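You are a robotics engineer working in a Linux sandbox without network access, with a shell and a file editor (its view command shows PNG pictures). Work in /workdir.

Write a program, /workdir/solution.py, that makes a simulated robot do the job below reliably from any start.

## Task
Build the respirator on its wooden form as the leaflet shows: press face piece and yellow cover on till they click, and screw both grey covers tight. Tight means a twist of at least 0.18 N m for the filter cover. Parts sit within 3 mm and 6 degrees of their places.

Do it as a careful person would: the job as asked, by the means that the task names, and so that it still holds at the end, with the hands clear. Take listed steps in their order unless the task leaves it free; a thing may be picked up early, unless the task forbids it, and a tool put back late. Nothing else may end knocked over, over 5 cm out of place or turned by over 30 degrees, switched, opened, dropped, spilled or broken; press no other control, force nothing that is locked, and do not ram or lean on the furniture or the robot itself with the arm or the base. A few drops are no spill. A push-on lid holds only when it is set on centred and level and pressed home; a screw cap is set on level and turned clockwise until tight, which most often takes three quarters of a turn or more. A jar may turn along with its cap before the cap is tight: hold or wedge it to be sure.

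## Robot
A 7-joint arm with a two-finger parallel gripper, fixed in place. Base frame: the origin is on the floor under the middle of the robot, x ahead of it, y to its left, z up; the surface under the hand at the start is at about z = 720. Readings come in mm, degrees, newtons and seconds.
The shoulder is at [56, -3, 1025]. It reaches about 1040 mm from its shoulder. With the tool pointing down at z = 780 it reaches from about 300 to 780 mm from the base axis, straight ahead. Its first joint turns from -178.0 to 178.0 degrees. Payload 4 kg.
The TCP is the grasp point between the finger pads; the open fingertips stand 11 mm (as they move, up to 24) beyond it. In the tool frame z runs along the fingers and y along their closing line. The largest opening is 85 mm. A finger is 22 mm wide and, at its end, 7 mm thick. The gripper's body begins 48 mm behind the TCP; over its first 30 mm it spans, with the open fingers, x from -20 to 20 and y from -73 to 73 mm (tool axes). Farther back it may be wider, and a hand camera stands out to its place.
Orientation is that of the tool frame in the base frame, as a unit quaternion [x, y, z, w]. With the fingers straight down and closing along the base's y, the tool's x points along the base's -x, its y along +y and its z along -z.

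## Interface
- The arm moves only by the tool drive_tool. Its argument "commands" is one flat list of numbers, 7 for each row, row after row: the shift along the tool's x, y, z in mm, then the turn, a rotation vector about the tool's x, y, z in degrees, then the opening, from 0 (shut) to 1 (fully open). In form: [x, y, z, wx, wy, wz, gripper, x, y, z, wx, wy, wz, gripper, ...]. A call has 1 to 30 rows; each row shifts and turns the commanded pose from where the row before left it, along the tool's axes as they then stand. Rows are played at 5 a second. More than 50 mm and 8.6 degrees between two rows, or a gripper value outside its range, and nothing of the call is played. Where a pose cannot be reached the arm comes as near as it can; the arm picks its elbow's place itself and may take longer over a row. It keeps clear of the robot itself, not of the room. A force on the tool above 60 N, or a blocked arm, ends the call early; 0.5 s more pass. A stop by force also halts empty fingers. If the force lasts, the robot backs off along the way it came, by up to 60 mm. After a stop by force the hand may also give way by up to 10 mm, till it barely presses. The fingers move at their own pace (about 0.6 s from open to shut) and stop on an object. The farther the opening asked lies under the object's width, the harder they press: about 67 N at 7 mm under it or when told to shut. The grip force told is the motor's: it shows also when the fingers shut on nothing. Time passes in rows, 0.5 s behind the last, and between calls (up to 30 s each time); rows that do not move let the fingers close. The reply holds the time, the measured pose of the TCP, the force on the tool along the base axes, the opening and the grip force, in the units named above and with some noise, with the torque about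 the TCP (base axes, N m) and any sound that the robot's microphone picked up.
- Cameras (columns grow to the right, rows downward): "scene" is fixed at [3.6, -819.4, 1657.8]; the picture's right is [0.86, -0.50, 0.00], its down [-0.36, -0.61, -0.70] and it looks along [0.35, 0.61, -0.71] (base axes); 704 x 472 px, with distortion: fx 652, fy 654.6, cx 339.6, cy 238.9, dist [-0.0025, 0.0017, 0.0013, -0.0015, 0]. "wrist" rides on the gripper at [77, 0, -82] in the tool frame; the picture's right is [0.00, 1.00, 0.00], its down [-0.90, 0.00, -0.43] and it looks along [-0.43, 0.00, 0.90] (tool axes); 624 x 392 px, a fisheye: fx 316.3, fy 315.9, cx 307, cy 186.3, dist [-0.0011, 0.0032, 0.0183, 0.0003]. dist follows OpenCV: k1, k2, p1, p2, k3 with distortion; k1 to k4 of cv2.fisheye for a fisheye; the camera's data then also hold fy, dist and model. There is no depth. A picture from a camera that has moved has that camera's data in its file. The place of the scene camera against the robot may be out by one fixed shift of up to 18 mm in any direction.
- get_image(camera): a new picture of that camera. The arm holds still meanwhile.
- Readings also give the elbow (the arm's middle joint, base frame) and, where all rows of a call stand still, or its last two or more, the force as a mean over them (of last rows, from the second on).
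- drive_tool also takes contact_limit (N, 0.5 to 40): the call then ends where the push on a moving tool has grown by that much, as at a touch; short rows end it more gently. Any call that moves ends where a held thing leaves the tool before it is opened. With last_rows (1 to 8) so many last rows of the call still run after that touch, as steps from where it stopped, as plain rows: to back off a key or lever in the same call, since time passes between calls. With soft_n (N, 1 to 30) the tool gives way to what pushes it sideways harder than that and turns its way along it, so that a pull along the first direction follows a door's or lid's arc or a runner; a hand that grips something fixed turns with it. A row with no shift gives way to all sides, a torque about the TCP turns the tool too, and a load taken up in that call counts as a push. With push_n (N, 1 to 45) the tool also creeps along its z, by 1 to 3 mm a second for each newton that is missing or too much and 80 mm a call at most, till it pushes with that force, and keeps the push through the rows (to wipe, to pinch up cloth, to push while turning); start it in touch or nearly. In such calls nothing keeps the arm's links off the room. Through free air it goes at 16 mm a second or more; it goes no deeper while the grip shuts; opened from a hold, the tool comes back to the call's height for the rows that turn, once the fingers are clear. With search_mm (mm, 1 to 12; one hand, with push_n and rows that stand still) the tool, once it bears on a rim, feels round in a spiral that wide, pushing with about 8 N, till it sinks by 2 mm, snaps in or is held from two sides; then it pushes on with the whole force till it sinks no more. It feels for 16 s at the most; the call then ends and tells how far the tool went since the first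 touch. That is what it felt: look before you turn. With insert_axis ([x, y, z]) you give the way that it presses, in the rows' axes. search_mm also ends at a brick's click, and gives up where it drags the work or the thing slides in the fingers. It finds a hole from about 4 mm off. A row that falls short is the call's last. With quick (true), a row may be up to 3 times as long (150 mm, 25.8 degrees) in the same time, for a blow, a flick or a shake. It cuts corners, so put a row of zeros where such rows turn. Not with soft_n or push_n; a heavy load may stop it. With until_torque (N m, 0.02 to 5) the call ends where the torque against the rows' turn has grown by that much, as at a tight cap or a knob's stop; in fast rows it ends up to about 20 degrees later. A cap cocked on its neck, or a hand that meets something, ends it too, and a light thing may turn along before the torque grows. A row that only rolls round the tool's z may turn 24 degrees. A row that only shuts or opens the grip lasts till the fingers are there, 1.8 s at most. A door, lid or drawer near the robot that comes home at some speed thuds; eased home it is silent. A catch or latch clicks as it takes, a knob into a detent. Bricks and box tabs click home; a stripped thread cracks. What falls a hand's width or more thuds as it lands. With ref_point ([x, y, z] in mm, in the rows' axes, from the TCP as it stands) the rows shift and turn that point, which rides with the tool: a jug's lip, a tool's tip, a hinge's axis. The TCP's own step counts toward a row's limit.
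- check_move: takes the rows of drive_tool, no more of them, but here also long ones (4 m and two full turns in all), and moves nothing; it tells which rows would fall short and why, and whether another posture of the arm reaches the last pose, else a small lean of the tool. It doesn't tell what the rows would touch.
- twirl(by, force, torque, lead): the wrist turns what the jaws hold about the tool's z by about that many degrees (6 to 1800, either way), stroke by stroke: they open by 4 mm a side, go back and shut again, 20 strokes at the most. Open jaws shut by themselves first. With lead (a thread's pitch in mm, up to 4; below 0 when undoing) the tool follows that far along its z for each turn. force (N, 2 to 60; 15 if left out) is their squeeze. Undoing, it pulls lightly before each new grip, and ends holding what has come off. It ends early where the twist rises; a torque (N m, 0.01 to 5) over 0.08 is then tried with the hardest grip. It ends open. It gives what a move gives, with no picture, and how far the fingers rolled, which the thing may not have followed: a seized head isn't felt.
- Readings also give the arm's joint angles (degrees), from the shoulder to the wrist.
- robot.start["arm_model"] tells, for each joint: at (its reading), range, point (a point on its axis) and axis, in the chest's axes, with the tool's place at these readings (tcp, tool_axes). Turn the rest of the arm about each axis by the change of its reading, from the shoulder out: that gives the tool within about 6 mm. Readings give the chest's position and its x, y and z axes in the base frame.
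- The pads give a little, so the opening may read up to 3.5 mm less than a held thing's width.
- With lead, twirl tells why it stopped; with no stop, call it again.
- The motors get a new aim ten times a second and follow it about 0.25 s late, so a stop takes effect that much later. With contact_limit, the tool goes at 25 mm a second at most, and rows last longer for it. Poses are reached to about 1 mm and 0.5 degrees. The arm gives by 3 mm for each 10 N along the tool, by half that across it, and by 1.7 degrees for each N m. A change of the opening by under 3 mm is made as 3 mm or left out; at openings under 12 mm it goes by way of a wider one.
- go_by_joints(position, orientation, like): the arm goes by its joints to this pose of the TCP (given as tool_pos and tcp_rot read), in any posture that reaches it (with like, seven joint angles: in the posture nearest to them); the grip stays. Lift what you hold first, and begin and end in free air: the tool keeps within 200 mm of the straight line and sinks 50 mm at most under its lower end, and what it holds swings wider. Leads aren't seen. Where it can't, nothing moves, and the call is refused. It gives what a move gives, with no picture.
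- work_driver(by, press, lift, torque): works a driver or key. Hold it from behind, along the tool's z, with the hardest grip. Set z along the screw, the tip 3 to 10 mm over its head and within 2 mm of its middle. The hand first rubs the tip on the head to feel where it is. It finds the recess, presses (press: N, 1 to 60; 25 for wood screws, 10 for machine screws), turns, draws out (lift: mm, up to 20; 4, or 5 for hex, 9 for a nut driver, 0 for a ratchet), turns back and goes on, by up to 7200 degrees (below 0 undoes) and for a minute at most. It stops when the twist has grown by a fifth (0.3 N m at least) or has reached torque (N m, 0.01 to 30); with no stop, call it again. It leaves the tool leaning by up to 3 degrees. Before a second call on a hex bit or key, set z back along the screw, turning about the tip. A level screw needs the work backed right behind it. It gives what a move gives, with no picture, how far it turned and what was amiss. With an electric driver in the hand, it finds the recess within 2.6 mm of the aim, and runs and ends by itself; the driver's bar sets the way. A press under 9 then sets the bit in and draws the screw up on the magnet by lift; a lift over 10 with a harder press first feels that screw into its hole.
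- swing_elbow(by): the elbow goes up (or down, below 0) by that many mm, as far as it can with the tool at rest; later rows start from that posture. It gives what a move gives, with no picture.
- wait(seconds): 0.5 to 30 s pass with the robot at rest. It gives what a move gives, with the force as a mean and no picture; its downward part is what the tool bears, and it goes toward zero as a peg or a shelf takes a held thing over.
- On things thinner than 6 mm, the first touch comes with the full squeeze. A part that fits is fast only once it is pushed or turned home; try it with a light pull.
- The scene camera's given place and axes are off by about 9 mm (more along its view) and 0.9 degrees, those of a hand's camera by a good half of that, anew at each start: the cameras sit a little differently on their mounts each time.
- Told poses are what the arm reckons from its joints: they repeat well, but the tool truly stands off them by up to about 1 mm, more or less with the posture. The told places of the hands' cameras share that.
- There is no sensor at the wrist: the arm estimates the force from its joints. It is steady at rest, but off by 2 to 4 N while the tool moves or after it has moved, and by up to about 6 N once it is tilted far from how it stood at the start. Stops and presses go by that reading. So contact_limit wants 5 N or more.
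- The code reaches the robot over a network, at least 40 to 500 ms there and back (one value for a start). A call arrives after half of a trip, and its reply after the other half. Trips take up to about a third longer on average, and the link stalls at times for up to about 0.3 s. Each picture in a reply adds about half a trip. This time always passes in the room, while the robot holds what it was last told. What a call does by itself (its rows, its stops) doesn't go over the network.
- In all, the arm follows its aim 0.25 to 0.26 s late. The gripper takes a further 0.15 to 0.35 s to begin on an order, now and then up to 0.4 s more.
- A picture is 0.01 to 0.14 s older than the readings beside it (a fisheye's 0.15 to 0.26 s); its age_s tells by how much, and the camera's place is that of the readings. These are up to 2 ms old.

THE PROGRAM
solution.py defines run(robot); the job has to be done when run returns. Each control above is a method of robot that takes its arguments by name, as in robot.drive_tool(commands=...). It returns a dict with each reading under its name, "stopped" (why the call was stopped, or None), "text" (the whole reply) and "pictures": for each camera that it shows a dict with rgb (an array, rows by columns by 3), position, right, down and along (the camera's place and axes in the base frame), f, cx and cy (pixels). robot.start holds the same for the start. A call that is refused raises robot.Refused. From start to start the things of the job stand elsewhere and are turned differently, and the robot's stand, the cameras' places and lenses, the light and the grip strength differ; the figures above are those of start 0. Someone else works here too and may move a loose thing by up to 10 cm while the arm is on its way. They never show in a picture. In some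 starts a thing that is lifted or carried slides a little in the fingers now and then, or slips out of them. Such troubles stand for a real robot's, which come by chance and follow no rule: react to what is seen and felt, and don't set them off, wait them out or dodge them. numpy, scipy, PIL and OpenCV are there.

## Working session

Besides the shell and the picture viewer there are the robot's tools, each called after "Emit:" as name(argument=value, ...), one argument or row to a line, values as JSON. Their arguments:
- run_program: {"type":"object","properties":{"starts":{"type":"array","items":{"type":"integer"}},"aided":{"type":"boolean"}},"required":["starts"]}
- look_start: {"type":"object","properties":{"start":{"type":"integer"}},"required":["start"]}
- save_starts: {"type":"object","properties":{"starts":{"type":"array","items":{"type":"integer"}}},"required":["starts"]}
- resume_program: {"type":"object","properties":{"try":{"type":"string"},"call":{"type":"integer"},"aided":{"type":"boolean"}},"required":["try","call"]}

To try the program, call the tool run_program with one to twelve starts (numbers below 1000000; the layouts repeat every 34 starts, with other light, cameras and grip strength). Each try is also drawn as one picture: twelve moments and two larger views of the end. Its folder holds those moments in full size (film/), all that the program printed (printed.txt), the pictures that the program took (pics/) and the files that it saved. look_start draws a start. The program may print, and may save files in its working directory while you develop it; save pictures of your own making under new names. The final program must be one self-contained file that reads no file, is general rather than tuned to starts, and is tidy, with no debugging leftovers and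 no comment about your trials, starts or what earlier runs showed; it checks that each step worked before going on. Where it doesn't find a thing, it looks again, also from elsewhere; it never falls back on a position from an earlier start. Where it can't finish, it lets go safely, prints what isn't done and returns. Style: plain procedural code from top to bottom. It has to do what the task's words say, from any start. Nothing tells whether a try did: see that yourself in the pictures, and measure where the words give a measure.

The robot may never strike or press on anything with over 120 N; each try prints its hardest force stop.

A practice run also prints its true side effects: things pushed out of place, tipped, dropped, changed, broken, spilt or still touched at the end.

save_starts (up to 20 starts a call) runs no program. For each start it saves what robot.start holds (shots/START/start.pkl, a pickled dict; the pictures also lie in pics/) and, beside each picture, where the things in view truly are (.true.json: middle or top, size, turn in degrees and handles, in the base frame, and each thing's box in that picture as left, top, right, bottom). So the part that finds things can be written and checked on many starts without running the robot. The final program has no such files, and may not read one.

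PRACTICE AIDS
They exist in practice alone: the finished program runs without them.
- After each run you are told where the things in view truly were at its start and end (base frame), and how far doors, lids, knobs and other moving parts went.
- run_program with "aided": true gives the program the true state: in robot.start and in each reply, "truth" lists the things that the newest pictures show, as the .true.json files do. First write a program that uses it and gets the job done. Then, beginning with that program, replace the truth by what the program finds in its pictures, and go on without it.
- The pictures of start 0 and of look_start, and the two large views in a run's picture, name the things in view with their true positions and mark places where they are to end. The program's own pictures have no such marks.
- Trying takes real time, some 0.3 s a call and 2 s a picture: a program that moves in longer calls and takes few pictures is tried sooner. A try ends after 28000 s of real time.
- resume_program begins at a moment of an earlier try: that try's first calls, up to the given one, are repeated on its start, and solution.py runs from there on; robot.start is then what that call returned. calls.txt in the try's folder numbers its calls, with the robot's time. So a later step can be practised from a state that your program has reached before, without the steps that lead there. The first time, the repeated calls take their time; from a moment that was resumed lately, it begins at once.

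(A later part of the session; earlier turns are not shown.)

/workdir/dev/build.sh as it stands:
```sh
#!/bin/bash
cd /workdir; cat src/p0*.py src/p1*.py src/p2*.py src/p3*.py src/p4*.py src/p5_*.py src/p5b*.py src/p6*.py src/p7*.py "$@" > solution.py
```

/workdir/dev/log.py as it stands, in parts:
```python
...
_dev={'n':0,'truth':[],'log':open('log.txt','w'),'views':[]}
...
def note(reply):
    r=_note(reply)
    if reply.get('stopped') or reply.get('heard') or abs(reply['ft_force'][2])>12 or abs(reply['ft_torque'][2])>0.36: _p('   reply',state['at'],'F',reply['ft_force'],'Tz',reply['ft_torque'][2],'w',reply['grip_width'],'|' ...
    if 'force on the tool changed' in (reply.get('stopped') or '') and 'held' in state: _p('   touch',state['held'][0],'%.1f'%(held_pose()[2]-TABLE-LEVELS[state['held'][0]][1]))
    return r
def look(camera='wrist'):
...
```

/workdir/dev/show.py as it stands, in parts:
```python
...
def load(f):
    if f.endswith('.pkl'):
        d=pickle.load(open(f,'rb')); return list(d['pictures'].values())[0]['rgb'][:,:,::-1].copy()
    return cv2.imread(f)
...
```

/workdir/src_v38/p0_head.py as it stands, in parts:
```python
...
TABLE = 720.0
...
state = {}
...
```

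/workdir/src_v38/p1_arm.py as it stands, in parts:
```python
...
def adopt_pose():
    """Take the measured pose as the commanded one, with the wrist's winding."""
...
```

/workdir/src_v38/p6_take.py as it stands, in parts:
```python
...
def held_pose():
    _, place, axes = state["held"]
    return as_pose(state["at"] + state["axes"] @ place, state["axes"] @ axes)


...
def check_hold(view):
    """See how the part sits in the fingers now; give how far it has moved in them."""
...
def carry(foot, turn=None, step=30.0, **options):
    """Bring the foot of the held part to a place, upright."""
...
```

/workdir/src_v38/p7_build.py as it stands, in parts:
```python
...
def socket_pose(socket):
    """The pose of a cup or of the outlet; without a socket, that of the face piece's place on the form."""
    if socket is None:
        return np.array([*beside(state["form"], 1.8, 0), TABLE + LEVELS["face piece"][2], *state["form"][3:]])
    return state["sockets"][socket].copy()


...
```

Emit:
run_program(
  starts=[44,45,46,47,48,49,50,51,52,53],
  aided=true,
)

```text
start 44: the program ran to its end; ended at 554 s after 294 calls; force stops 0; side effects: none; picture: runs/039_start44/film.png
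truly, at the start (base frame, mm): valve disc middle [376.0, 379.0, 729.0], turned -56.0 degrees; valve disc middle [392.0, 587.0, 729.0], turned -127.0 degrees; valve disc middle [402.0, 226.0, 729.0], turned 133.0 degrees; pleated filter middle [790.0, 199.0, 731.0], turned -157.0 degrees; pleated filter middle [629.0, 144.0, 731.0], turned -135.0 degrees; respirator face piece middle [259.0, 312.0, 751.0], turned 44.0 degrees; filter cover middle [462.0, 500.0, 732.0], turned 36.0 degrees; filter cover middle [476.0, 59.0, 732.0], turned -108.0 degrees; outlet cover middle [698.0, 182.0, 731.0], turned 111.0 degrees; glove pack middle [735.0, -14.0, 739.0], turned 44.0 degrees; thermometer box middle [806.0, -85.0, 740.0], turned 46.0 degrees
truly, at the end (base frame, mm): valve disc middle [466.0, 254.0, 788.0], turned -138.0 degrees; pleated filter middle [534.0, 260.0, 794.0], turned -126.0 degrees; pleated filter middle [472.0, 323.0, 794.0], turned -104.0 degrees; respirator face piece middle [501.0, 289.0, 764.0], turned -45.0 degrees; filter cover middle [472.0, 323.0, 796.0], turned 23.0 degrees; filter cover middle [535.0, 260.0, 796.0], turned -81.0 degrees; outlet cover middle [467.0, 255.0, 790.0], turned 142.0 degrees; respirator leaflet middle [672.0, 513.0, 853.0], turned -45.0 degrees; glove pack middle [735.0, -14.0, 739.0], turned 44.0 degrees
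truly, parts that move: brown carton left top flap turns from 90 (shut) to 0 (open) degrees: 0 at the start, 0 to 0 on the way, 0 at the end; brown carton left wall turns from 90 (shut) to 0 (open) degrees: 2 at the start, 2 to 2 on the way, 2 at the end; brown carton front top flap turns from 90 (shut) to 0 (open) degrees: 0 at the start, 0 to 0 on the way, 0 at the end; brown carton left bottom flap turns from 90 (shut) to 0 (open) degrees: 0 at the start, 0 to 0 on the way, 0 at the end; brown carton front bottom flap turns from 90 (shut) to 0 (open) degrees: 0 at the start, 0 to 0 on the way, 0 at the end
The respirator is built.
mount [ 0.4  0.4 15.2 -0.6  0.2 -0.4] form [501.7 290.8  45.1]

start 45: the program ran to its end; ended at 562 s after 287 calls; force stops 0; side effects: none; picture: runs/039_start45/film.png
truly, at the start (base frame, mm): valve disc middle [593.0, 228.0, 729.0], turned -54.0 degrees; valve disc middle [647.0, -130.0, 729.0], turned -170.0 degrees; valve disc middle [655.0, 55.0, 729.0], turned 162.0 degrees; pleated filter middle [644.0, -350.0, 731.0], turned -139.0 degrees; pleated filter middle [324.0, -243.0, 731.0], turned -25.0 degrees; respirator face piece middle [407.0, 106.0, 751.0], turned -91.0 degrees; filter cover middle [483.0, -273.0, 732.0], turned 48.0 degrees; filter cover middle [342.0, -347.0, 732.0], turned 173.0 degrees; outlet cover middle [322.0, -29.0, 731.0], turned -26.0 degrees; respirator leaflet middle [812.0, -22.0, 853.0], turned -87.0 degrees
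truly, at the end (base frame, mm): valve disc middle [460.0, -99.0, 788.0], turned -77.0 degrees; pleated filter middle [512.0, -143.0, 794.0], turned -108.0 degrees; pleated filter middle [512.0, -56.0, 794.0], turned 17.0 degrees; respirator face piece middle [509.0, -100.0, 764.0], turned -90.0 degrees; filter cover middle [512.0, -56.0, 796.0], turned 89.0 degrees; filter cover middle [512.0, -144.0, 796.0], turned -148.0 degrees; outlet cover middle [460.0, -100.0, 790.0], turned -20.0 degrees; respirator leaflet middle [812.0, -22.0, 853.0], turned -87.0 degrees; glove pack middle [460.0, -480.0, 739.0], turned -1.0 degrees
truly, parts that move: brown carton left top flap turns from 90 (shut) to 0 (open) degrees: 0 at the start, 0 to 0 on the way, 0 at the end; brown carton left wall turns from 90 (shut) to 0 (open) degrees: 2 at the start, 2 to 2 on the way, 2 at the end
The respirator is built.
mount [ 6.   3.4 -5.7 -0.6  0.1 -0.3] form [510.2 -99.2  -0. ]

start 46: the program ran to its end; ended at 573 s after 276 calls; force stops 0; side effects: none; picture: runs/039_start46/film.png
truly, at the start (base frame, mm): valve disc middle [377.0, 488.0, 729.0], turned 146.0 degrees; valve disc middle [517.0, 461.0, 729.0], turned -44.0 degrees; valve disc middle [276.0, 282.0, 729.0], turned 93.0 degrees; pleated filter middle [418.0, 97.0, 731.0], turned -134.0 degrees; pleated filter middle [579.0, 291.0, 731.0], turned -46.0 degrees; respirator face piece middle [248.0, 460.0, 751.0], turned -42.0 degrees; filter cover middle [663.0, 192.0, 732.0], turned -8.0 degrees; filter cover middle [351.0, 210.0, 732.0], turned 69.0 degrees; outlet cover middle [474.0, 176.0, 731.0], turned -179.0 degrees
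truly, at the end (base frame, mm): valve disc middle [396.0, 325.0, 788.0], turned 84.0 degrees; pleated filter middle [464.0, 331.0, 794.0], turned -104.0 degrees; pleated filter middle [402.0, 393.0, 794.0], turned -32.0 degrees; respirator face piece middle [430.0, 360.0, 764.0], turned -45.0 degrees; filter cover middle [464.0, 331.0, 796.0], turned 10.0 degrees; filter cover middle [402.0, 393.0, 796.0], turned 70.0 degrees; outlet cover middle [396.0, 325.0, 790.0], turned -158.0 degrees; respirator leaflet middle [679.0, 520.0, 853.0], turned -38.0 degrees; glove pack middle [665.0, 57.0, 739.0], turned 44.0 degrees
truly, parts that move: brown carton left top flap turns from 90 (shut) to 0 (open) degrees: 0 at the start, 0 to 0 on the way, 0 at the end; brown carton left wall turns from 90 (shut) to 0 (open) degrees: 2 at the start, 2 to 2 on the way, 2 at the end; brown carton front top flap turns from 90 (shut) to 0 (open) degrees: 0 at the start, 0 to 0 on the way, 0 at the end; brown carton left bottom flap turns from 90 (shut) to 0 (open) degrees: 0 at the start, 0 to 0 on the way, 0 at the end
The respirator is built.
mount [-8.  -6.9 -1.9  0.5 -0.1 -0.7] form [431.7 360.6  45. ]

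start 47: the program ran to its end; ended at 543 s after 298 calls; force stops 0; side effects: none; picture: runs/039_start47/film.png
truly, at the start (base frame, mm): valve disc middle [374.0, 529.0, 729.0], turned 73.0 degrees; valve disc middle [500.0, 497.0, 729.0], turned 125.0 degrees; valve disc middle [425.0, 249.0, 729.0], turned 13.0 degrees; pleated filter middle [535.0, 141.0, 731.0], turned -74.0 degrees; pleated filter middle [687.0, 345.0, 731.0], turned -19.0 degrees; respirator face piece middle [334.0, 366.0, 751.0], turned -26.0 degrees; filter cover middle [708.0, 209.0, 732.0], turned -108.0 degrees; filter cover middle [670.0, 69.0, 732.0], turned -149.0 degrees; outlet cover middle [614.0, 410.0, 731.0], turned -61.0 degrees
truly, at the end (base frame, mm): valve disc middle [501.0, 290.0, 788.0], turned 57.0 degrees; pleated filter middle [569.0, 296.0, 794.0], turned -46.0 degrees; pleated filter middle [508.0, 357.0, 794.0], turned -73.0 degrees; respirator face piece middle [537.0, 324.0, 764.0], turned -45.0 degrees; filter cover middle [508.0, 358.0, 796.0], turned -89.0 degrees; filter cover middle [570.0, 295.0, 796.0], turned -118.0 degrees; outlet cover middle [502.0, 290.0, 790.0], turned -62.0 degrees; respirator leaflet middle [762.0, 476.0, 853.0], turned -45.0 degrees; glove pack middle [771.0, 21.0, 739.0], turned 44.0 degrees
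The respirator is built.
mount [ 1.7 -4.   7.2  0.   0.3 -0.7] form [536.4 325.7  45.1]

start 48: the program ran to its end; ended at 890 s after 430 calls; force stops 0; side effects: none; picture: runs/039_start48/film.png
truly, at the start (base frame, mm): valve disc middle [392.0, 513.0, 729.0], turned -166.0 degrees; valve disc middle [638.0, 445.0, 729.0], turned 47.0 degrees; valve disc middle [397.0, 258.0, 729.0], turned -133.0 degrees; pleated filter middle [599.0, 147.0, 731.0], turned -3.0 degrees; pleated filter middle [406.0, 184.0, 731.0], turned 131.0 degrees; respirator face piece middle [282.0, 414.0, 751.0], turned 107.0 degrees; filter cover middle [689.0, 227.0, 732.0], turned 140.0 degrees; filter cover middle [673.0, 392.0, 732.0], turned 52.0 degrees; outlet cover middle [573.0, 33.0, 731.0], turned 106.0 degrees
truly, at the end (base frame, mm): valve disc middle [466.0, 325.0, 788.0], turned -176.0 degrees; pleated filter middle [534.0, 331.0, 794.0], turned 39.0 degrees; pleated filter middle [473.0, 394.0, 794.0], turned 148.0 degrees; respirator face piece middle [501.0, 360.0, 764.0], turned -46.0 degrees; filter cover middle [534.0, 331.0, 796.0], turned 158.0 degrees; filter cover middle [473.0, 394.0, 796.0], turned 63.0 degrees; outlet cover middle [466.0, 326.0, 790.0], turned -114.0 degrees; respirator leaflet middle [636.0, 641.0, 853.0], turned -44.0 degrees; glove pack middle [735.0, 57.0, 739.0], turned 44.0 degrees
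truly, parts that move: brown carton left wall turns from 90 (shut) to 0 (open) degrees: 2 at the start, 2 to 2 on the way, 2 at the end; brown carton left bottom flap turns from 90 (shut) to 0 (open) degrees: 0 at the start, 0 to 0 on the way, 0 at the end; brown carton front bottom flap turns from 90 (shut) to 0 (open) degrees: 0 at the start, 0 to 0 on the way, 0 at the end
Beginning again with the filter: the filter did not sink into its place.
Beginning again with the yellow cover: the held thing left the tool.
The respirator is built.
mount [ 4.3  3.3 -3.2 -0.2  0.1  0. ] form [502.1 360.3  45. ]

start 49: the program ran to its end; ended at 513 s after 298 calls; force stops 0; side effects: none; picture: runs/039_start49/film.png
truly, at the start (base frame, mm): valve disc middle [186.0, 622.0, 729.0], turned -109.0 degrees; valve disc middle [485.0, 683.0, 729.0], turned -45.0 degrees; valve disc middle [361.0, 533.0, 729.0], turned -26.0 degrees; pleated filter middle [498.0, 234.0, 731.0], turned -81.0 degrees; pleated filter middle [425.0, 157.0, 731.0], turned 172.0 degrees; respirator face piece middle [224.0, 487.0, 751.0], turned -41.0 degrees; filter cover middle [598.0, 170.0, 732.0], turned 175.0 degrees; filter cover middle [335.0, 288.0, 732.0], turned -46.0 degrees; outlet cover middle [609.0, 343.0, 731.0], turned 17.0 degrees; glove pack middle [700.0, 92.0, 739.0], turned 44.0 degrees; thermometer box middle [771.0, 21.0, 740.0], turned 46.0 degrees; brown carton left bottom flap middle [815.0, -168.0, 728.0], turned to 0.0 degrees (shut 90.0, open 0.0)
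truly, at the end (base frame, mm): valve disc middle [431.0, 360.0, 788.0], turned -141.0 degrees; pleated filter middle [437.0, 429.0, 794.0], turned -64.0 degrees; pleated filter middle [499.0, 366.0, 794.0], turned -166.0 degrees; respirator face piece middle [466.0, 395.0, 764.0], turned -45.0 degrees; filter cover middle [499.0, 366.0, 796.0], turned -169.0 degrees; filter cover middle [437.0, 429.0, 796.0], turned -58.0 degrees; outlet cover middle [431.0, 361.0, 790.0], turned 31.0 degrees; respirator leaflet middle [722.0, 567.0, 853.0], turned -41.0 degrees; glove pack middle [700.0, 92.0, 739.0], turned 44.0 degrees
truly, parts that move: brown carton left bottom flap turns from 90 (shut) to 0 (open) degrees: 0 at the start, 0 to 0 on the way, 0 at the end; brown carton left wall turns from 90 (shut) to 0 (open) degrees: 2 at the start, 2 to 2 on the way, 2 at the end; brown carton front bottom flap turns from 90 (shut) to 0 (open) degrees: 0 at the start, 0 to 0 on the way, 0 at the end
The respirator is built.
mount [ 4.1 -2.2  9.9 -0.6  0.1 -0.1] form [466.5 395.3  45. ]

start 50: the program ran to its end; ended at 556 s after 273 calls; force stops 0; side effects: none; picture: runs/039_start50/film.png
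truly, at the start (base frame, mm): valve disc middle [427.0, -36.0, 729.0], turned 166.0 degrees; valve disc middle [644.0, -188.0, 729.0], turned -37.0 degrees; valve disc middle [519.0, -301.0, 729.0], turned -39.0 degrees; pleated filter middle [361.0, -192.0, 731.0], turned 141.0 degrees; pleated filter middle [406.0, -424.0, 731.0], turned -116.0 degrees; respirator face piece middle [470.0, 116.0, 751.0], turned 60.0 degrees; filter cover middle [610.0, -290.0, 732.0], turned 115.0 degrees; filter cover middle [335.0, -293.0, 732.0], turned -119.0 degrees; outlet cover middle [435.0, -339.0, 731.0], turned 53.0 degrees; glove pack middle [460.0, -530.0, 739.0], turned -1.0 degrees; thermometer box middle [460.0, -630.0, 740.0], turned 1.0 degrees
truly, at the end (base frame, mm): valve disc middle [460.0, -149.0, 788.0], turned 24.0 degrees; pleated filter middle [512.0, -107.0, 794.0], turned 173.0 degrees; pleated filter middle [511.0, -194.0, 794.0], turned -65.0 degrees; respirator face piece middle [509.0, -150.0, 764.0], turned -90.0 degrees; filter cover middle [512.0, -106.0, 796.0], turned 134.0 degrees; filter cover middle [512.0, -194.0, 796.0], turned -80.0 degrees; outlet cover middle [460.0, -150.0, 790.0], turned 99.0 degrees; respirator leaflet middle [799.0, -70.0, 853.0], turned -91.0 degrees; glove pack middle [460.0, -530.0, 739.0], turned -1.0 degrees
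truly, parts that move: brown carton left wall turns from 90 (shut) to 0 (open) degrees: 2 at the start, 2 to 2 on the way, 2 at the end; brown carton left bottom flap turns from 90 (shut) to 0 (open) degrees: 0 at the start, 0 to 0 on the way, 0 at the end; brown carton left top flap turns from 90 (shut) to 0 (open) degrees: 0 at the start, 0 to 0 on the way, 0 at the end; brown carton front bottom flap turns from 90 (shut) to 0 (open) degrees: 0 at the start, 0 to 0 on the way, 0 at the end; brown carton front top flap turns from 90 (shut) to 0 (open) degrees: 0 at the start, 0 to 0 on the way, 0 at the end
The respirator is built.
mount [-1.  -0.7  1.8 -0.2 -0.4  0.4] form [ 510.  -150.9   -0. ]

start 51: the program ran to its end; ended at 790 s after 489 calls; force stops 0; side effects: none; picture: runs/039_start51/film.png
truly, at the start (base frame, mm): valve disc middle [427.0, 228.0, 729.0], turned 76.0 degrees; valve disc middle [401.0, 577.0, 729.0], turned -7.0 degrees; valve disc middle [416.0, 309.0, 729.0], turned 174.0 degrees; pleated filter middle [622.0, 177.0, 731.0], turned -133.0 degrees; pleated filter middle [579.0, 112.0, 731.0], turned 74.0 degrees; respirator face piece middle [286.0, 495.0, 751.0], turned 16.0 degrees; filter cover middle [527.0, 544.0, 732.0], turned 165.0 degrees; filter cover middle [730.0, 216.0, 732.0], turned -107.0 degrees; outlet cover middle [493.0, 128.0, 731.0], turned 152.0 degrees
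truly, at the end (base frame, mm): valve disc middle [538.0, 326.0, 788.0], turned -23.0 degrees; pleated filter middle [543.0, 393.0, 794.0], turned -31.0 degrees; pleated filter middle [605.0, 331.0, 794.0], turned 106.0 degrees; respirator face piece middle [572.0, 360.0, 764.0], turned -45.0 degrees; filter cover middle [543.0, 393.0, 796.0], turned 151.0 degrees; filter cover middle [605.0, 331.0, 796.0], turned -89.0 degrees; outlet cover middle [537.0, 325.0, 790.0], turned 172.0 degrees; respirator leaflet middle [797.0, 542.0, 853.0], turned -50.0 degrees; glove pack middle [806.0, 57.0, 739.0], turned 44.0 degrees
Beginning again with the filter: the filter did not sink into its place.
Beginning again with the filter: the filter did not sink into its place.
The respirator is built.
mount [-7.8 -0.9 -2.3 -0.3  0.1 -0.2] form [572.3 360.8  45.2]

start 52: the program ran to its end; ended at 569 s after 308 calls; force stops 0; side effects: none; picture: runs/039_start52/film.png
truly, at the start (base frame, mm): valve disc middle [628.0, 7.0, 729.0], turned 148.0 degrees; valve disc middle [358.0, -230.0, 729.0], turned -94.0 degrees; valve disc middle [543.0, 39.0, 729.0], turned 110.0 degrees; pleated filter middle [556.0, -422.0, 731.0], turned -164.0 degrees; pleated filter middle [652.0, -432.0, 731.0], turned 39.0 degrees; respirator face piece middle [415.0, 27.0, 751.0], turned 109.0 degrees; filter cover middle [620.0, -274.0, 732.0], turned -72.0 degrees; filter cover middle [642.0, -135.0, 732.0], turned -4.0 degrees; outlet cover middle [408.0, -354.0, 731.0], turned 96.0 degrees
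truly, at the end (base frame, mm): valve disc middle [459.0, -151.0, 788.0], turned 148.0 degrees; pleated filter middle [511.0, -106.0, 794.0], turned -124.0 degrees; pleated filter middle [511.0, -194.0, 794.0], turned 95.0 degrees; respirator face piece middle [509.0, -150.0, 764.0], turned -90.0 degrees; filter cover middle [512.0, -194.0, 796.0], turned -54.0 degrees; filter cover middle [512.0, -106.0, 796.0], turned 2.0 degrees; outlet cover middle [460.0, -150.0, 790.0], turned 140.0 degrees; respirator leaflet middle [816.0, -65.0, 853.0], turned -92.0 degrees; glove pack middle [460.0, -530.0, 739.0], turned -1.0 degrees
truly, parts that move: brown carton left top flap turns from 90 (shut) to 0 (open) degrees: 0 at the start, 0 to 0 on the way, 0 at the end; brown carton left wall turns from 90 (shut) to 0 (open) degrees: 2 at the start, 2 to 2 on the way, 2 at the end; brown carton front top flap turns from 90 (shut) to 0 (open) degrees: 0 at the start, 0 to 0 on the way, 0 at the end; brown carton left bottom flap turns from 90 (shut) to 0 (open) degrees: 0 at the start, 0 to 0 on the way, 0 at the end
The respirator is built.
mount [ 1.  -5.4  2.4 -0.2  0.1 -0.1] form [ 510.2 -150.1   -0. ]

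start 53: the program ran to its end; ended at 574 s after 306 calls; force stops 0; side effects: none; picture: runs/039_start53/film.png
truly, at the start (base frame, mm): valve disc middle [206.0, 605.0, 729.0], turned 129.0 degrees; valve disc middle [655.0, 479.0, 729.0], turned -117.0 degrees; valve disc middle [588.0, 520.0, 729.0], turned -153.0 degrees; pleated filter middle [452.0, 261.0, 731.0], turned 120.0 degrees; pleated filter middle [374.0, 284.0, 731.0], turned -134.0 degrees; respirator face piece middle [373.0, 535.0, 751.0], turned -161.0 degrees; filter cover middle [573.0, 130.0, 732.0], turned 82.0 degrees; filter cover middle [692.0, 162.0, 732.0], turned 102.0 degrees; outlet cover middle [677.0, 322.0, 731.0], turned 170.0 degrees
truly, at the end (base frame, mm): valve disc middle [501.0, 361.0, 788.0], turned 98.0 degrees; pleated filter middle [508.0, 429.0, 794.0], turned 141.0 degrees; pleated filter middle [569.0, 366.0, 794.0], turned -125.0 degrees; respirator face piece middle [536.0, 395.0, 764.0], turned -46.0 degrees; filter cover middle [508.0, 429.0, 796.0], turned 99.0 degrees; filter cover middle [569.0, 366.0, 796.0], turned 123.0 degrees; outlet cover middle [502.0, 361.0, 790.0], turned -173.0 degrees; respirator leaflet middle [774.0, 577.0, 853.0], turned -39.0 degrees; glove pack middle [771.0, 92.0, 739.0], turned 44.0 degrees
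truly, parts that move: brown carton left bottom flap turns from 90 (shut) to 0 (open) degrees: 0 at the start, 0 to 0 on the way, 0 at the end; brown carton front bottom flap turns from 90 (shut) to 0 (open) degrees: 0 at the start, 0 to 0 on the way, 0 at the end
The respirator is built.
mount [-3.8  5.   9.4  0.   0.  -1.1] form [536.8 396.3  45.1]
```

```bash
cd /workdir; grep -l "| pop" runs/039*/log.txt; for s in 48 51; do echo == $s; grep -v "plan_grip\|   found" runs/039_start$s/log.txt | awk '/build \[valve disc,2\]/{f=1} /build \[filter,1\]/{f=0} f' | grep -v "reply.*changed by as much" | cut -c1-190 | head -120; done
```

```text
== 48
 270.2 build [valve disc,2] -> None
 281.7 approach [filter,[405.1 184.1 720. 0. 0. 0. ]] -> [405.3 183.1 720. 0. 0. 0. ]
 288.6 grip [filter,[405.3 183.1 720. 0. 0. 0. ],[405.3 183.1 754.9],207.98,44,47.30] -> None
 288.6    width filter 47.2 19.6
 296.2    held truth [473.0, 395.0, 833.0] 0 [822.0, 844.0] believed [471.9 393.4 821.7  16.9  -0.1  -0.1]
 296.2    fit filter view [37] d [ 1.2  1.3  1.7  0.   0.7 -0.7] q 0.96
 296.2 check_hold [{}] -> 0.96
 302.0 lower [filter,0] -> True
 311.2    fit filter view [38, 39] d [ 0.7  0.7  1.7  0.  -0.5 -1.1] q 0.86
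 311.2 inspect [filter,0] -> [[473.6 393.7 784.7 44.5 -0.5 -1.1],True]
 311.2    placed truth [473.0, 394.0, 794.0] 0 [783.0, 805.0]
 311.2 build [filter,0] -> None
 324.5 approach [filter,[598.6 146.8 720. 0. 0. 0. ]] -> [598.4 146.1 720. 0. 0. 0. ]
 330.9 grip [filter,[598.4 146.1 720. 0. 0. 0. ],[598.4 146.1 754.9],195.22,44,47.30] -> None
 330.9    width filter 47.7 18.9
 338.1    held truth [535.0, 332.0, 833.0] 0 [822.0, 844.0] believed [534.6 331.6 821.8  29.6  -0.1  -0.1]
 338.1    fit filter view [42] d [ 1.2  0.4  1.8  0.   0.5 -0.5] q 0.96
 338.1 check_hold [{}] -> 0.76
 343.0    touch filter 10.0
 348.2    touch filter 10.2
 353.2    touch filter 10.2
 358.2    touch filter 8.6
 363.2    touch filter 10.2
 368.4    touch filter 9.4
 373.5    touch filter 9.2
 378.6    touch filter 8.2
 383.6    touch filter 14.0
 389.1    touch filter 4.0
 394.2    touch filter 10.0
 399.1    touch filter 10.9
 404.2    touch filter 9.3
 409.1    touch filter 10.9
 414.4    touch filter 8.2
 414.4 lower [filter,1] -> False
 414.4 free_spot [0.00] -> [[597.1 245.3],164.55]
 426.4    touch filter -64.6
 429.8 set_down [0.00] -> [598.3 245.3 720. -30.6 0. 0. ]
 447.6 suspects [[{},{},{}],filter,[598.1 245.8 788.6],260] -> [[598.1 245.8 712. 0. 0. 0. ],[453.1 413.3 748. 0. 0. 0. ],[433.1 433.3 712. 0. 0. 0. ]]
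 462.3 how_it_lies [[{},{},{}],filter,[598.1 245.8 712. 0. 0. 0. ]] -> [[599.5 244.4 721. 0. -2. -2.2],1.53]
 462.3 EXAMINE filter 47 guess [598.1 245.8 712. ] got (array([599.1, 244.8, 732. ]), 'tilt 3') truth ([599.0, 246.0, 731.0], 0)
 462.3 recover [filter] -> [599.5 244.4 720. 0. 0. 0. ]
 479.9 approach [filter,[599.5 244.4 720. 0. 0. 0. ]] -> [598.2 245.4 720. 0. 0. 0. ]
 486.5 grip [filter,[598.2 245.4 720. 0. 0. 0. ],[598.2 245.4 754.9],154.47,44,47.30] -> None
 486.5    width filter 48.1 19.2
 492.1    held truth [535.0, 332.0, 833.0] 0 [822.0, 844.0] believed [534.6 331.2 822.   70.5   0.2  -0.1]
 492.1    fit filter view [52] d [ 1.   0.3  1.5  0.   0.5 -0.5] q 0.95
 492.1 check_hold [{}] -> 0.69
 497.8 lower [filter,1] -> True
 506.9    fit filter view [53, 54] d [-0.1 -0.1  0.8  0.   0.2  1.1] q 0.87
 506.9 inspect [filter,1] -> [[533.9 330.8 783.8 44.8 0.2 1.1],True]
 506.9    placed truth [534.0, 331.0, 794.0] 0 [783.0, 805.0]
== 51
 186.3 build [valve disc,2] -> None
 194.3 approach [filter,[621.4 178.1 720. 0. 0. 0. ]] -> [621.6 176.8 720. 0. 0. 0. ]
 199.2 grip [filter,[621.6 176.8 720. 0. 0. 0. ],[621.6 176.8 754.9],197.47,44,47.30] -> None
 199.2    width filter 47.7 26.6
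 205.5    held truth [543.0, 392.0, 833.0] 0 [822.0, 844.0] believed [541.9 391.3 821.8  27.5   0.    0. ]
 205.5    fit filter view [35] d [ 1.1  0.6  1.3  0.   0.5 -0.5] q 0.94
 205.5 check_hold [{}] -> 0.72
 209.7    touch filter 4.7
 214.1    touch filter 9.4
 218.7    touch filter 4.3
 223.0    touch filter 9.6
 227.1    touch filter 7.3
 231.2    touch filter 8.5
 235.2    touch filter 9.2
 239.3    touch filter 9.2
 243.8    touch filter 3.8
 248.0    touch filter 9.3
 252.7    touch filter 3.6
 257.1    touch filter 8.5
 260.8    touch filter 10.7
 264.9    touch filter 7.9
 268.9    touch filter 9.9
 268.9 lower [filter,0] -> False
 268.9 free_spot [0.00] -> [[467.3 465.8],288.84]
 278.4    touch filter -60.2
 281.2 set_down [0.00] -> [466.8 465.6 720. 91.2 0. 0. ]
 297.6 suspects [[{},{},{}],filter,[466.6 465.3 792.9],260] -> [[466.6 465.3 712. 0. 0. 0. ]]
 308.9 how_it_lies [[{},{},{}],filter,[466.6 465.3 712. 0. 0. 0. ]] -> [[468. 463.9 720. 0. -2. -2.2],1.34]
 308.9 EXAMINE filter 40 guess [466.6 465.3 712. ] got (array([467.6, 464.3, 731. ]), 'tilt 3') truth ([468.0, 465.0, 731.0], 0)
 308.9 recover [filter] -> [468. 463.9 720. 0. 0. 0. ]
 323.3 approach [filter,[468. 463.9 720. 0. 0. 0. ]] -> [467.1 463.8 720. 0. 0. 0. ]
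 328.4 grip [filter,[467.1 463.8 720. 0. 0. 0. ],[467.1 463.8 754.9],178.75,44,47.30] -> None
 328.4    width filter 47.1 22.0
 332.3    held truth [542.0, 391.0, 833.0] 0 [822.0, 844.0] believed [542.  390.8 821.7  46.3   0.   -0.1]
 332.3    fit filter view [45] d [ 0.6  0.8  1.3  0.   0.7 -0.7] q 0.93
 332.3 check_hold [{}] -> 0.96
 336.5    touch filter 7.5
 340.5    touch filter 9.7
 344.6    touch filter 8.0
 348.6    touch filter 9.1
 352.8    touch filter 7.8
 357.0    touch filter 8.6
 360.8    touch filter 9.9
 365.0    touch filter 9.2
 369.2    touch filter 5.8
 373.1    touch filter 10.8
 377.4    touch filter 4.0
 381.8    touch filter 8.6
 385.6    touch filter 10.6
 389.6    touch filter 7.8
 393.4    touch filter 10.8
 393.4 lower [filter,0] -> False
 393.4 free_spot [0.00] -> [[402.3 400.8],189.51]
 402.5    touch filter -60.9
 405.2 set_down [0.00] -> [402.4 400.7 720. 10.7 0. 0. ]
 420.8 suspects [[{},{},{}],filter,[402.6 400.8 792.9],260] -> [[402.6 400.8 712. 0. 0. 0. ],[562.6 150.8 748. 0. 0. 0. ]]
 432.3 how_it_lies [[{},{},{}],filter,[402.6 400.8 712. 0. 0. 0. ]] -> [[401.6 400.8 720. 0. 0. 0. ],1.50]
 432.3 EXAMINE filter 50 guess [402.6 400.8 712. ] got (array([401.6, 400.8, 731. ]), 'tilt 0') truth ([402.0, 401.0, 731.0], 0)
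 432.3 recover [filter] -> [401.6 400.8 720. 0. 0. 0. ]
 446.7 approach [filter,[401.6 400.8 720. 0. 0. 0. ]] -> [402.2 400.2 720. 0. 0. 0. ]
 451.8 grip [filter,[402.2 400.2 720. 0. 0. 0. ],[402.2 400.2 754.9],229.51,44,47.30] -> None
 451.8    width filter 47.7 22.2
 457.2    held truth [543.0, 391.0, 833.0] 0 [822.0, 844.0] believed [542.7 390.6 821.5  -4.4  -0.1  -0. ]
 457.2    fit filter view [55] d [ 1.   0.5  1.5  0.   0.6 -0.5] q 0.96
 457.2 check_hold [{}] -> 0.78
 461.8 lower [filter,0] -> True
 468.8    fit filter view [56, 57] d [ 0.5  0.8  0.9  0.  -1.  -0.4] q 0.82
 468.8 inspect [filter,0] -> [[542.8 391.9 783.9 45.8 -1. -0.4],True]
 468.8    placed truth [543.0, 392.0, 794.0] 0 [783.0, 805.0]
 468.8 build [filter,0] -> None
 477.7 approach [filter,[578.7 112.6 720. 0. 0. 0. ]] -> [579. 111.4 720. 0. 0. 0. ]
 482.6 grip [filter,[579. 111.4 720. 0. 0. 0. ],[579. 111.4 754.9],192.13,44,47.30] -> None
 482.6    width filter 47.7 26.5
 489.9    held truth [604.0, 331.0, 832.0] 0 [821.0, 843.0] believed [604.2 330.5 821.   32.7  -0.2   0. ]
 489.9    fit filter view [60] d [ 0.4  0.9  1.1  0.   0.6 -0.6] q 0.92
 489.9 check_hold [{}] -> 0.86
 495.2 lower [filter,1] -> True
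 501.8    fit filter view [61, 62] d [ 0.2 -0.   0.3  0.   0.7  1.2] q 0.85
 501.8 inspect [filter,1] -> [[604.9 330.8 783.3 45.3 0.7 1.2],True]
 501.8    placed truth [605.0, 331.0, 794.0] 0 [783.0, 805.0]
```

```bash
cd /workdir; awk '$1>205 && $1<270' runs/039_start51/log.txt | cut -c1-100; awk '$1>332 && $1<395' runs/039_start51/log.txt | grep reply | cut -c1-100;  awk '$1>338 && $1<415' runs/039_start48/log.txt | grep reply| cut -c1-100; grep -h "touch" runs/039*/log.txt | awk '$NF>-20' | awk '{k=$3; if($NF>1.5) a[k]++; else b[k]++} END{for(k in b) print k,b[k],a[k]}'
```

```text
 205.5    held truth [543.0, 392.0, 833.0] 0 [822.0, 844.0] believed [541.9 391.3 821.8  27.5   0.  
 205.5    fit filter view [35] d [ 1.1  0.6  1.3  0.   0.5 -0.5] q 0.94
 205.5 check_hold [{}] -> 0.72
 209.7    reply [543.3 394.4 822.5] F [3.0, 3.1, 2.2] Tz -0.01 w 47.7 | in row 10: the force on the 
 209.7    touch filter 4.7
 214.1    reply [540.8 391.1 827.2] F [-0.4, 2.2, 0.5] Tz -0.02 w 47.1 | in row 8: the force on the 
 214.1    touch filter 9.4
 218.7    reply [543.4 394.3 822.1] F [1.0, 2.7, 1.6] Tz 0.09 w 47.1 | in row 11: the force on the t
 218.7    touch filter 4.3
 223.0    reply [541.7 390.9 827.4] F [0.5, 0.8, 1.1] Tz 0.03 w 47.1 | in row 7: the force on the to
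 223.0    touch filter 9.6
 227.1    reply [542.3 393.  825.1] F [2.9, 2.6, 1.6] Tz -0.04 w 47.1 | in row 8: the force on the t
 227.1    touch filter 7.3
 231.2    reply [541.4 392.1 826.3] F [1.7, 1.5, 2.2] Tz -0.04 w 47.1 | in row 8: the force on the t
 231.2    touch filter 8.5
 235.2    reply [542.6 391.5 827. ] F [2.6, 1.9, 1.9] Tz 0.03 w 47.1 | in row 7: the force on the to
 235.2    touch filter 9.2
 239.3    reply [540.2 390.7 827. ] F [0.6, -1.1, 1.7] Tz 0.09 w 47.1 | in row 8: the force on the t
 239.3    touch filter 9.2
 243.8    reply [543.7 394.4 821.6] F [1.5, 0.4, 2.8] Tz 0.05 w 47.1 | in row 10: the force on the t
 243.8    touch filter 3.8
 248.0    reply [541.4 390.7 827.1] F [1.0, 3.1, 1.3] Tz -0.01 w 47.1 | in row 8: the force on the t
 248.0    touch filter 9.3
 252.7    reply [543.  394.6 821.4] F [3.9, -1.1, 2.9] Tz -0.01 w 47.1 | in row 11: the force on the
 252.7    touch filter 3.6
 257.1    reply [540.9 391.5 826.3] F [3.7, 1.4, 1.9] Tz 0.07 w 47.1 | in row 9: the force on the to
 257.1    touch filter 8.5
 260.8    reply [544.  391.6 828.5] F [0.2, -0.5, 3.1] Tz -0.01 w 47.1 | in row 6: the force on the 
 260.8    touch filter 10.7
 264.9    reply [541.5 392.5 825.7] F [1.0, 0.8, 2.9] Tz -0.03 w 47.1 | in row 8: the force on the t
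 264.9    touch filter 7.9
 268.9    reply [542.2 390.5 827.7] F [0.1, 1.8, 4.5] Tz -0.03 w 47.1 | in row 8: the force on the t
 268.9    touch filter 9.9
 268.9 lower [filter,0] -> False
 268.9 free_spot [0.00] -> [[467.3 465.8],288.84]
 336.5    reply [542.5 393.4 826. ] F [3.2, 0.8, 2.2] Tz 0.0 w 47.1 | in row 9: the force on the too
 340.5    reply [541.  390.8 828.2] F [2.1, 0.7, 3.5] Tz -0.07 w 47.1 | in row 7: the force on the t
 344.6    reply [542.4 393.1 826.5] F [-0.2, 2.7, 3.8] Tz 0.02 w 47.1 | in row 8: the force on the t
 348.6    reply [541.8 391.8 827.6] F [-0.8, 3.5, 2.9] Tz 0.02 w 47.1 | in row 7: the force on the t
 352.8    reply [542.6 393.2 826.3] F [1.4, 2.4, 1.3] Tz 0.0 w 47.1 | in row 8: the force on the too
 357.0    reply [541.5 392.1 827.1] F [-1.3, -0.1, 1.3] Tz -0.05 w 47.1 | in row 8: the force on the
 360.8    reply [542.8 391.4 828.4] F [-0.1, 2.4, 2.4] Tz 0.06 w 47.1 | in row 7: the force on the t
 365.0    reply [540.8 390.5 827.7] F [1.6, 1.5, 1.3] Tz 0.01 w 47.1 | in row 8: the force on the to
 369.2    reply [543.  394.1 824.3] F [2.4, 0.5, -1.3] Tz 0.02 w 47.1 | in row 8: the force on the t
 373.1    reply [542.  389.4 829.3] F [2.7, 2.3, 4.1] Tz 0.01 w 47.1 | in row 6: the force on the to
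 377.4    reply [543.5 394.3 822.5] F [4.8, 2.6, 1.5] Tz 0.07 w 47.1 | in row 9: the force on the to
 381.8    reply [540.6 391.  827.1] F [-0.2, -0.7, 3.6] Tz 0.08 w 47.1 | in row 8: the force on the 
 385.6    reply [543.5 390.7 829.1] F [0.9, 1.1, 0.8] Tz 0.03 w 47.1 | in row 7: the force on the to
 389.6    reply [541.6 392.1 826.3] F [2.2, 2.8, 3.2] Tz 0.02 w 47.1 | in row 8: the force on the to
 393.4    reply [543.4 389.7 829.3] F [2.0, 1.8, 3.6] Tz 0.03 w 47.1 | in row 6: the force on the to
 343.0    reply [534.  331.  827.6] F [1.4, -0.8, 1.5] Tz -0.16 w 47.7 | in row 7: the force on the 
 348.2    reply [533.8 331.  827.8] F [-0.2, -0.7, 0.1] Tz -0.01 w 47.7 | in row 8: the force on the
 353.2    reply [534.9 332.6 827.8] F [0.5, -0.7, 2.7] Tz 0.18 w 47.7 | in row 7: the force on the t
 358.2    reply [534.4 330.5 826.2] F [-0.6, 0.1, 2.7] Tz -0.07 w 47.7 | in row 7: the force on the 
 363.2    reply [534.5 332.5 827.8] F [1.0, 0.2, 2.3] Tz -0.01 w 47.7 | in row 7: the force on the t
 368.4    reply [533.8 331.  827. ] F [1.7, -0.9, -0.9] Tz 0.06 w 47.7 | in row 7: the force on the 
 373.5    reply [535.2 331.8 826.8] F [-0.5, -1.2, 2.2] Tz -0.21 w 47.7 | in row 7: the force on the
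 378.6    reply [533.  330.  825.8] F [1.5, -0.7, -1.3] Tz -0.19 w 48.1 | in row 7: the force on the
 383.6    reply [535.6 333.4 831.6] F [0.1, -0.5, 0.6] Tz -0.15 w 47.7 | in row 5: the force on the 
 389.1    reply [533.2 328.7 821.6] F [-1.8, 0.9, 2.5] Tz -0.12 w 47.7 | in row 10: the force on the
 394.2    reply [534.8 333.3 827.6] F [1.0, 0.1, 3.9] Tz -0.04 w 47.7 | in row 6: the force on the t
 399.1    reply [532.9 332.5 828.5] F [0.8, 1.1, 2.9] Tz -0.08 w 47.7 | in row 6: the force on the t
 404.2    reply [536.  331.9 826.9] F [2.0, 0.5, 1.8] Tz -0.13 w 47.7 | in row 7: the force on the t
 409.1    reply [533.2 332.8 828.5] F [-0.3, -0.3, -0.2] Tz -0.11 w 47.7 | in row 7: the force on th
 414.4    reply [535.  330.8 825.8] F [1.3, -0.2, -0.9] Tz -0.04 w 47.7 | in row 8: the force on the
grey 15 6
yellow 9 13
filter 12 45
valve 23 1
face 10 
```

```bash
cd /workdir; awk '$2>200 && $2<215' runs/039_start51/calls.txt; awk '$2>335 && $2<345' runs/039_start48/calls.txt; cat > dev/res2.py <<'E'

def run(robot):
    state.clear()
    state.update(robot=robot, heard=[],opening=44,popped=False)
    note(robot.start)
    state.update({k:v for k,v in pickle.load(open('/workdir/runs/039_start51/v035.pkl','rb'))['st'].items() if v is not None})
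    state.update(width=47.5,give=2.5)
    adopt_pose()
    def T(tag):
        v=look(); t=min([t for t in _dev['truth'] if 'pleated' in t['name']],key=lambda t:np.linalg.norm(np.array(t['centre'])-state['at']))
        print(tag,state['at'],state['reply']['ft_force'],state['reply']['ft_torque'],state['reply']['grip_width'],t['centre'],t['foot_top_z'],t['tilt']); return v
    print(check_hold(T('start')),held_pose())
    target=socket_pose(0); print(target)
    carry([*target[:2],TABLE+80],step=5,rest=1); T('clear')
    for z in range(78,59,-2):
        carry([*target[:2],TABLE+z],step=2,rest=2); T(z)
        if np.linalg.norm(state['reply']['ft_force'])>15: break
    carry([*target[:2],TABLE+80],step=5,rest=1); v=T('clear'); print(check_hold(v),held_pose())
E
dev/build.sh dev/log.py dev/res2.py
```

```text
146 200.4 s drive_tool
147 201.9 s drive_tool
148 203.3 s drive_tool
149 205.5 s drive_tool
150 205.6 s get_image
151 207.2 s drive_tool
152 209.7 s drive_tool
153 210.9 s drive_tool
154 211.8 s drive_tool
155 214.1 s drive_tool
186 336.2 s drive_tool
187 338.1 s drive_tool
188 338.6 s get_image
189 340.8 s drive_tool
190 343.0 s drive_tool
191 344.5 s drive_tool
```

Emit:
resume_program(
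  try="039_start51",
  call=149,
  aided=true,
)

```text
start 51: the program ran to its end; ended at 222 s after 25 calls; force stops 0; side effects: rp filter0 is still touched; picture: runs/040_start51/film.png
truly, at the start (base frame, mm): valve disc middle [427.0, 228.0, 729.0], turned 76.0 degrees; valve disc middle [401.0, 577.0, 729.0], turned -7.0 degrees; valve disc middle [416.0, 309.0, 729.0], turned 174.0 degrees; pleated filter middle [622.0, 177.0, 731.0], turned -133.0 degrees; pleated filter middle [579.0, 112.0, 731.0], turned 74.0 degrees; respirator face piece middle [286.0, 495.0, 751.0], turned 16.0 degrees; filter cover middle [527.0, 544.0, 732.0], turned 165.0 degrees; filter cover middle [730.0, 216.0, 732.0], turned -107.0 degrees; outlet cover middle [493.0, 128.0, 731.0], turned 152.0 degrees
truly, at the end (base frame, mm): valve disc middle [605.0, 331.0, 788.0], turned 88.0 degrees; valve disc middle [538.0, 326.0, 788.0], turned -22.0 degrees; valve disc middle [543.0, 393.0, 788.0], turned 180.0 degrees; pleated filter middle [543.0, 391.0, 812.0], turned -103.0 degrees; pleated filter middle [579.0, 112.0, 731.0], turned 74.0 degrees; respirator face piece middle [572.0, 360.0, 764.0], turned -45.0 degrees; filter cover middle [527.0, 544.0, 732.0], turned 165.0 degrees; filter cover middle [730.0, 216.0, 732.0], turned -107.0 degrees; outlet cover middle [493.0, 128.0, 731.0], turned 152.0 degrees; respirator leaflet middle [797.0, 542.0, 853.0], turned -50.0 degrees; glove pack middle [806.0, 57.0, 739.0], turned 44.0 degrees
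start [541.9 391.6 856.2] [0.8, 1.7, 2.0] [-0.2, 0.04, -0.04] 47.7 [543.0, 392.0, 833.0] [822.0, 844.0] 0
0.7294844349856642 [542.3 391.3 821.4  27.5   0.5  -0.5]
[542.4 391.1 733.   45.8   0.    0. ]
clear [541.9 391.6 835. ] [0.5, 0.2, 3.4] [0.04, -0.08, -0.02] 47.7 [543.0, 392.0, 811.0] [800.0, 822.0] 0
78 [541.8 391.6 832.6] [0.1, 1.8, 2.3] [-0.24, -0.06, -0.07] 47.7 [543.0, 392.0, 809.0] [798.0, 820.0] 0
76 [542.  391.5 830.8] [0.3, 1.1, 1.4] [-0.12, 0.1, -0.01] 47.7 [543.0, 392.0, 807.0] [796.0, 818.0] 0
74 [542.1 391.5 828.8] [0.2, 1.4, 2.3] [-0.15, 0.04, -0.06] 47.7 [543.0, 392.0, 805.0] [794.0, 816.0] 0
72 [542.3 391.8 827.9] [-0.1, 2.7, 5.4] [-0.25, -0.15, 0.0] 47.7 [543.0, 392.0, 805.0] [793.0, 816.0] 0
70 [542.5 392.2 827.2] [1.5, 3.6, 5.9] [-0.07, -0.14, 0.05] 47.7 [543.0, 392.0, 803.0] [791.0, 816.0] 3
68 [542.4 393.3 825.7] [2.5, 4.7, 7.2] [-0.15, 0.08, 0.1] 47.7 [543.0, 393.0, 802.0] [788.0, 817.0] 7
66 [543.1 393.6 824. ] [1.8, 5.0, 5.9] [-0.11, 0.0, 0.07] 47.7 [543.0, 393.0, 801.0] [784.0, 817.0] 10
64 [543.2 394.2 822.4] [2.1, 5.5, 7.1] [-0.14, -0.09, 0.09] 47.7 [543.0, 394.0, 799.0] [781.0, 817.0] 13
62 [543.3 394.3 822.2] [0.7, 5.2, 9.3] [-0.14, -0.11, 0.09] 47.7 [543.0, 394.0, 799.0] [781.0, 817.0] 14
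60 [543.3 394.3 822.2] [-0.5, 4.2, 12.3] [-0.14, -0.11, 0.1] 47.7 [543.0, 394.0, 799.0] [781.0, 817.0] 13
clear [542.3 390.9 834.7] [0.5, -0.4, -0.7] [0.06, 0.08, -0.05] 47.1 [543.0, 391.0, 812.0] [798.0, 825.0] 5
4.60856687861956 [542.1 389.8 800.2  27.4  -2.7   2.7]
```

```bash
cd /workdir; sed -n '/^def lower/,/^def press/p' src_v35/p7_build.py; for k in filter "grey cover" "yellow cover" "valve disc"; do echo $k; cat runs/0[12]*/log.txt runs/03[0-6]*/log.txt | grep -c "lower \[$k.*True";  cat runs/0[12]*/log.txt runs/03[0-6]*/log.txt | grep -c "lower \[$k.*False"; done; grep -B4 "lower \[filter" runs/0[12]*/log.txt runs/03[0-6]*/log.txt | grep -i "search\|touch filter [1-9]\|first touch" | cut -c1-230 | tail -20
```

```text
def lower(kind, socket):
    """Let the held part down on its place; if it stays on a rim, feel round till it sinks in."""
    target, (clear, set_on, _) = socket_pose(socket), LEVELS[kind]
    sunk, highest = TABLE + set_on + np.array([0.8, 1.2] if kind == "valve disc" else [1.8, 2.6])
    if not carry([*target[:2], TABLE + clear], step=5, contact_limit=7)["stopped"]:
        carry([*target[:2], TABLE + set_on - 4], step=2, contact_limit=7)
    if held_pose()[2] > sunk:
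        move(rest=4, push_n=9, search_mm=5)
    return holding() and held_pose()[2] < highest


def press():
filter
53
4
grey cover
49
1
yellow cover
23
0
valve disc
83
0
runs/035_start2/log.txt- 688.6    touch filter 7.6
runs/036_start34/log.txt- 208.9    touch filter 5.0
runs/036_start34/log.txt- 257.6    touch filter 9.5
runs/036_start35/log.txt- 226.8    touch filter 9.7
runs/036_start35/log.txt- 303.0    touch filter 6.5
runs/036_start41/log.txt- 313.9    touch filter 4.8
```

```bash
cd /workdir; cat dev/t13.py; grep -h "touch \(yellow\|grey\)\|lower \[\(yel\|grey\)" runs/039*/log.txt | awk '$NF>-20 || /lower/' | awk '/touch/{printf "%s ",$NF} /lower/{print $3,$NF}'
```

```text
import sys,glob,pickle,os
sys.path.insert(0,'/workdir'); os.chdir('/tmp')
import numpy as np
src=''.join(open(f).read() for f in sorted(glob.glob('/workdir/src/p*.py'),key=lambda f:f.replace('p5_','p5a')))
G={}; exec(src,G); state=G['state']
N={"valve disc":"valve disc","filter":"pleated filter","grey cover":"filter cover","yellow cover":"outlet cover","face piece":"respirator face piece"}
rows=[]
for run in sorted(glob.glob('/workdir/runs/02[167]_*')+glob.glob('/workdir/runs/03[56]_*')+glob.glob('/workdir/runs/03[7-9]_*')+glob.glob('/workdir/runs/04*_*')):
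    fs=sorted(glob.glob(run+'/v*.pkl')); D=[pickle.load(open(f,'rb')) for f in fs]
    if not D or not D[-1]['truth']: continue
    for d in D:
        st=d['st']
        if not st.get('held') or not st['sockets'] : continue
        kind=st['held'][0]
        if kind=='face piece': continue
        state.clear(); state.update(st); state['at'],state['axes'],w=d['hand']; state['reply']={'grip_width':w}
        before=G['held_pose']()
        T=[t for t in d['truth'] if t['name']==N[kind] and np.linalg.norm(np.array(t['centre'][:2])-before[:2])<15 and t['centre'][2]>815]
        if not T: continue
        sk=min(st['sockets'],key=lambda k:np.linalg.norm(st['sockets'][k][:2]-before[:2]))
        sock=st['sockets'][sk]
        ts=[t['centre'][:2] for e in D for t in e['truth'] if t['name'] in N.values() and 'face' not in t['name'] and 785<t['centre'][2]<798 and t['tilt']<2 and np.linalg.norm(np.array(t['centre'][:2])-sock[:2])<3]
        if not ts: continue
        tsock=np.unique(ts,axis=0).mean(axis=0)
        view=G['make_view'](d['pic'])
        G['GLARE']=0; G['check_hold'](view); after=G['held_pose']()
        s2=sock.copy()
        face,q=G['fit']([view],'face piece',st['face'],G['on_table'](True),reach=5); s2[:2]=G['beside'](face,*G['SOCKETS'][sk][1:])
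        x,y=state['axes'][:2,0],state['axes'][:2,1]; M=np.array([x,y])
        tp=np.array(T[0]['centre'][:2])
        rows.append((kind,run[-12:],*(M@(tp-before[:2])),*(M@(tp-after[:2])),*(M@(tsock-sock[:2])),*(M@(tsock-s2[:2])),q,after[2]-before[2],sk))
pickle.dump(rows,open('/workdir/dev/t13.pkl','wb'))
for kind in N:
    R=np.array([r[2:] for r in rows if r[0]==kind],float)
    if not len(R): continue
    print(kind,len(R))
    for name,a in (('part before',R[:,0:2]),('part after',R[:,2:4]),('socket',R[:,4:6]),('socket refit',R[:,6:8]),('before-socket',R[:,0:2]-R[:,4:6]),('after-socket',R[:,2:4]-R[:,4:6]),('before-refit',R[:,0:2]-R[:,6:8]),('after-refit',R[:,2:4]-R[:,6:8]),('after-before',R[:,0:2]-R[:,2:4])):
        print('   %-14s median %5.2f %5.2f  sd %.2f %.2f'%(name,*np.median(a,axis=0),*(1.48*np.median(np.abs(a-np.median(a,axis=0)),axis=0))))
    print('   dz %.2f %.2f  q %.2f'%(np.median(R[:,9]),R[:,9].std(),np.median(R[:,8])))
-0.1 [grey True
[grey True
0.1 [yellow True
3.3 -0.3 [grey True
-0.2 [grey True
5.9 0.1 [yellow True
0.0 [grey True
-0.2 [grey True
0.1 [yellow True
0.1 [grey True
[grey True
5.1 0.3 [yellow True
3.6 -0.3 [grey True
4.3 0.0 [grey True
0.2 [yellow True
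4.7 -0.5 [grey True
-0.3 [grey True
[yellow True
0.3 [grey True
0.1 [grey True
0.5 [yellow True
4.2 4.3 -0.1 [grey True
[grey True
5.7 6.6 6.3 6.6 4.8 -0.2 [yellow True
0.0 [grey True
[grey True
4.5 6.0 5.7 5.9 4.4 -0.6 [yellow True
[grey True
-0.2 [grey True
5.1 -0.2 [yellow True
```

```bash
cd /workdir; sed -i "s/G\['GLARE'\]=0;/G['GLARE']={k:(0,0,0) for k in N};/" dev/t13.py; time python3 dev/t13.py
```

```text
valve disc 106
   part before    median  0.61  0.11  sd 0.57 0.55
   part after     median  0.69 -0.24  sd 0.64 0.76
   socket         median -0.11 -0.20  sd 0.59 0.68
   socket refit   median -0.03 -0.18  sd 0.58 0.62
   before-socket  median  0.75  0.37  sd 0.58 0.53
   after-socket   median  0.82 -0.02  sd 0.65 0.55
   before-refit   median  0.69  0.29  sd 0.48 0.52
   after-refit    median  0.77  0.02  sd 0.57 0.53
   after-before   median -0.09  0.34  sd 0.27 0.41
   dz 0.00 0.00  q 0.72
filter 79
   part before    median  0.08  0.05  sd 0.64 0.56
   part after     median -1.26 -0.25  sd 0.54 0.53
   socket         median  0.10 -0.12  sd 0.53 0.70
   socket refit   median  0.31 -0.08  sd 0.78 0.66
   before-socket  median  0.09  0.28  sd 0.76 0.61
   after-socket   median -1.17 -0.13  sd 0.50 0.55
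   before-refit   median -0.30  0.18  sd 0.76 0.81
   after-refit    median -1.52 -0.19  sd 0.76 0.58
   after-before   median  1.24  0.36  sd 0.34 0.40
   dz 1.55 0.47  q 0.40
grey cover 71
   part before    median  0.12  0.11  sd 0.63 0.52
   part after     median -0.85 -0.37  sd 0.59 0.53
   socket         median  0.05 -0.10  sd 0.57 0.70
   socket refit   median  0.17  0.54  sd 1.22 1.95
   before-socket  median  0.10  0.17  sd 0.70 0.68
   after-socket   median -0.82 -0.25  sd 0.53 0.52
   before-refit   median -0.20 -0.50  sd 1.03 2.03
   after-refit    median -0.99 -0.86  sd 1.03 1.90
   after-before   median  0.86  0.47  sd 0.39 0.45
   dz 1.13 0.26  q 0.34
yellow cover 34
   part before    median -0.15  0.13  sd 0.54 0.70
   part after     median -0.99 -0.18  sd 0.50 0.55
   socket         median -0.13 -0.36  sd 0.47 0.44
   socket refit   median  0.32  0.01  sd 0.69 0.64
   before-socket  median -0.06  0.46  sd 0.57 0.65
   after-socket   median -1.01  0.23  sd 0.64 0.56
   before-refit   median -0.30  0.39  sd 0.81 0.55
   after-refit    median -1.35 -0.04  sd 0.88 0.68
   after-before   median  0.93  0.31  sd 0.32 0.38
   dz 1.42 0.34  q 0.36
real	0m38.338s
user	0m37.579s
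sys	0m1.688s
```

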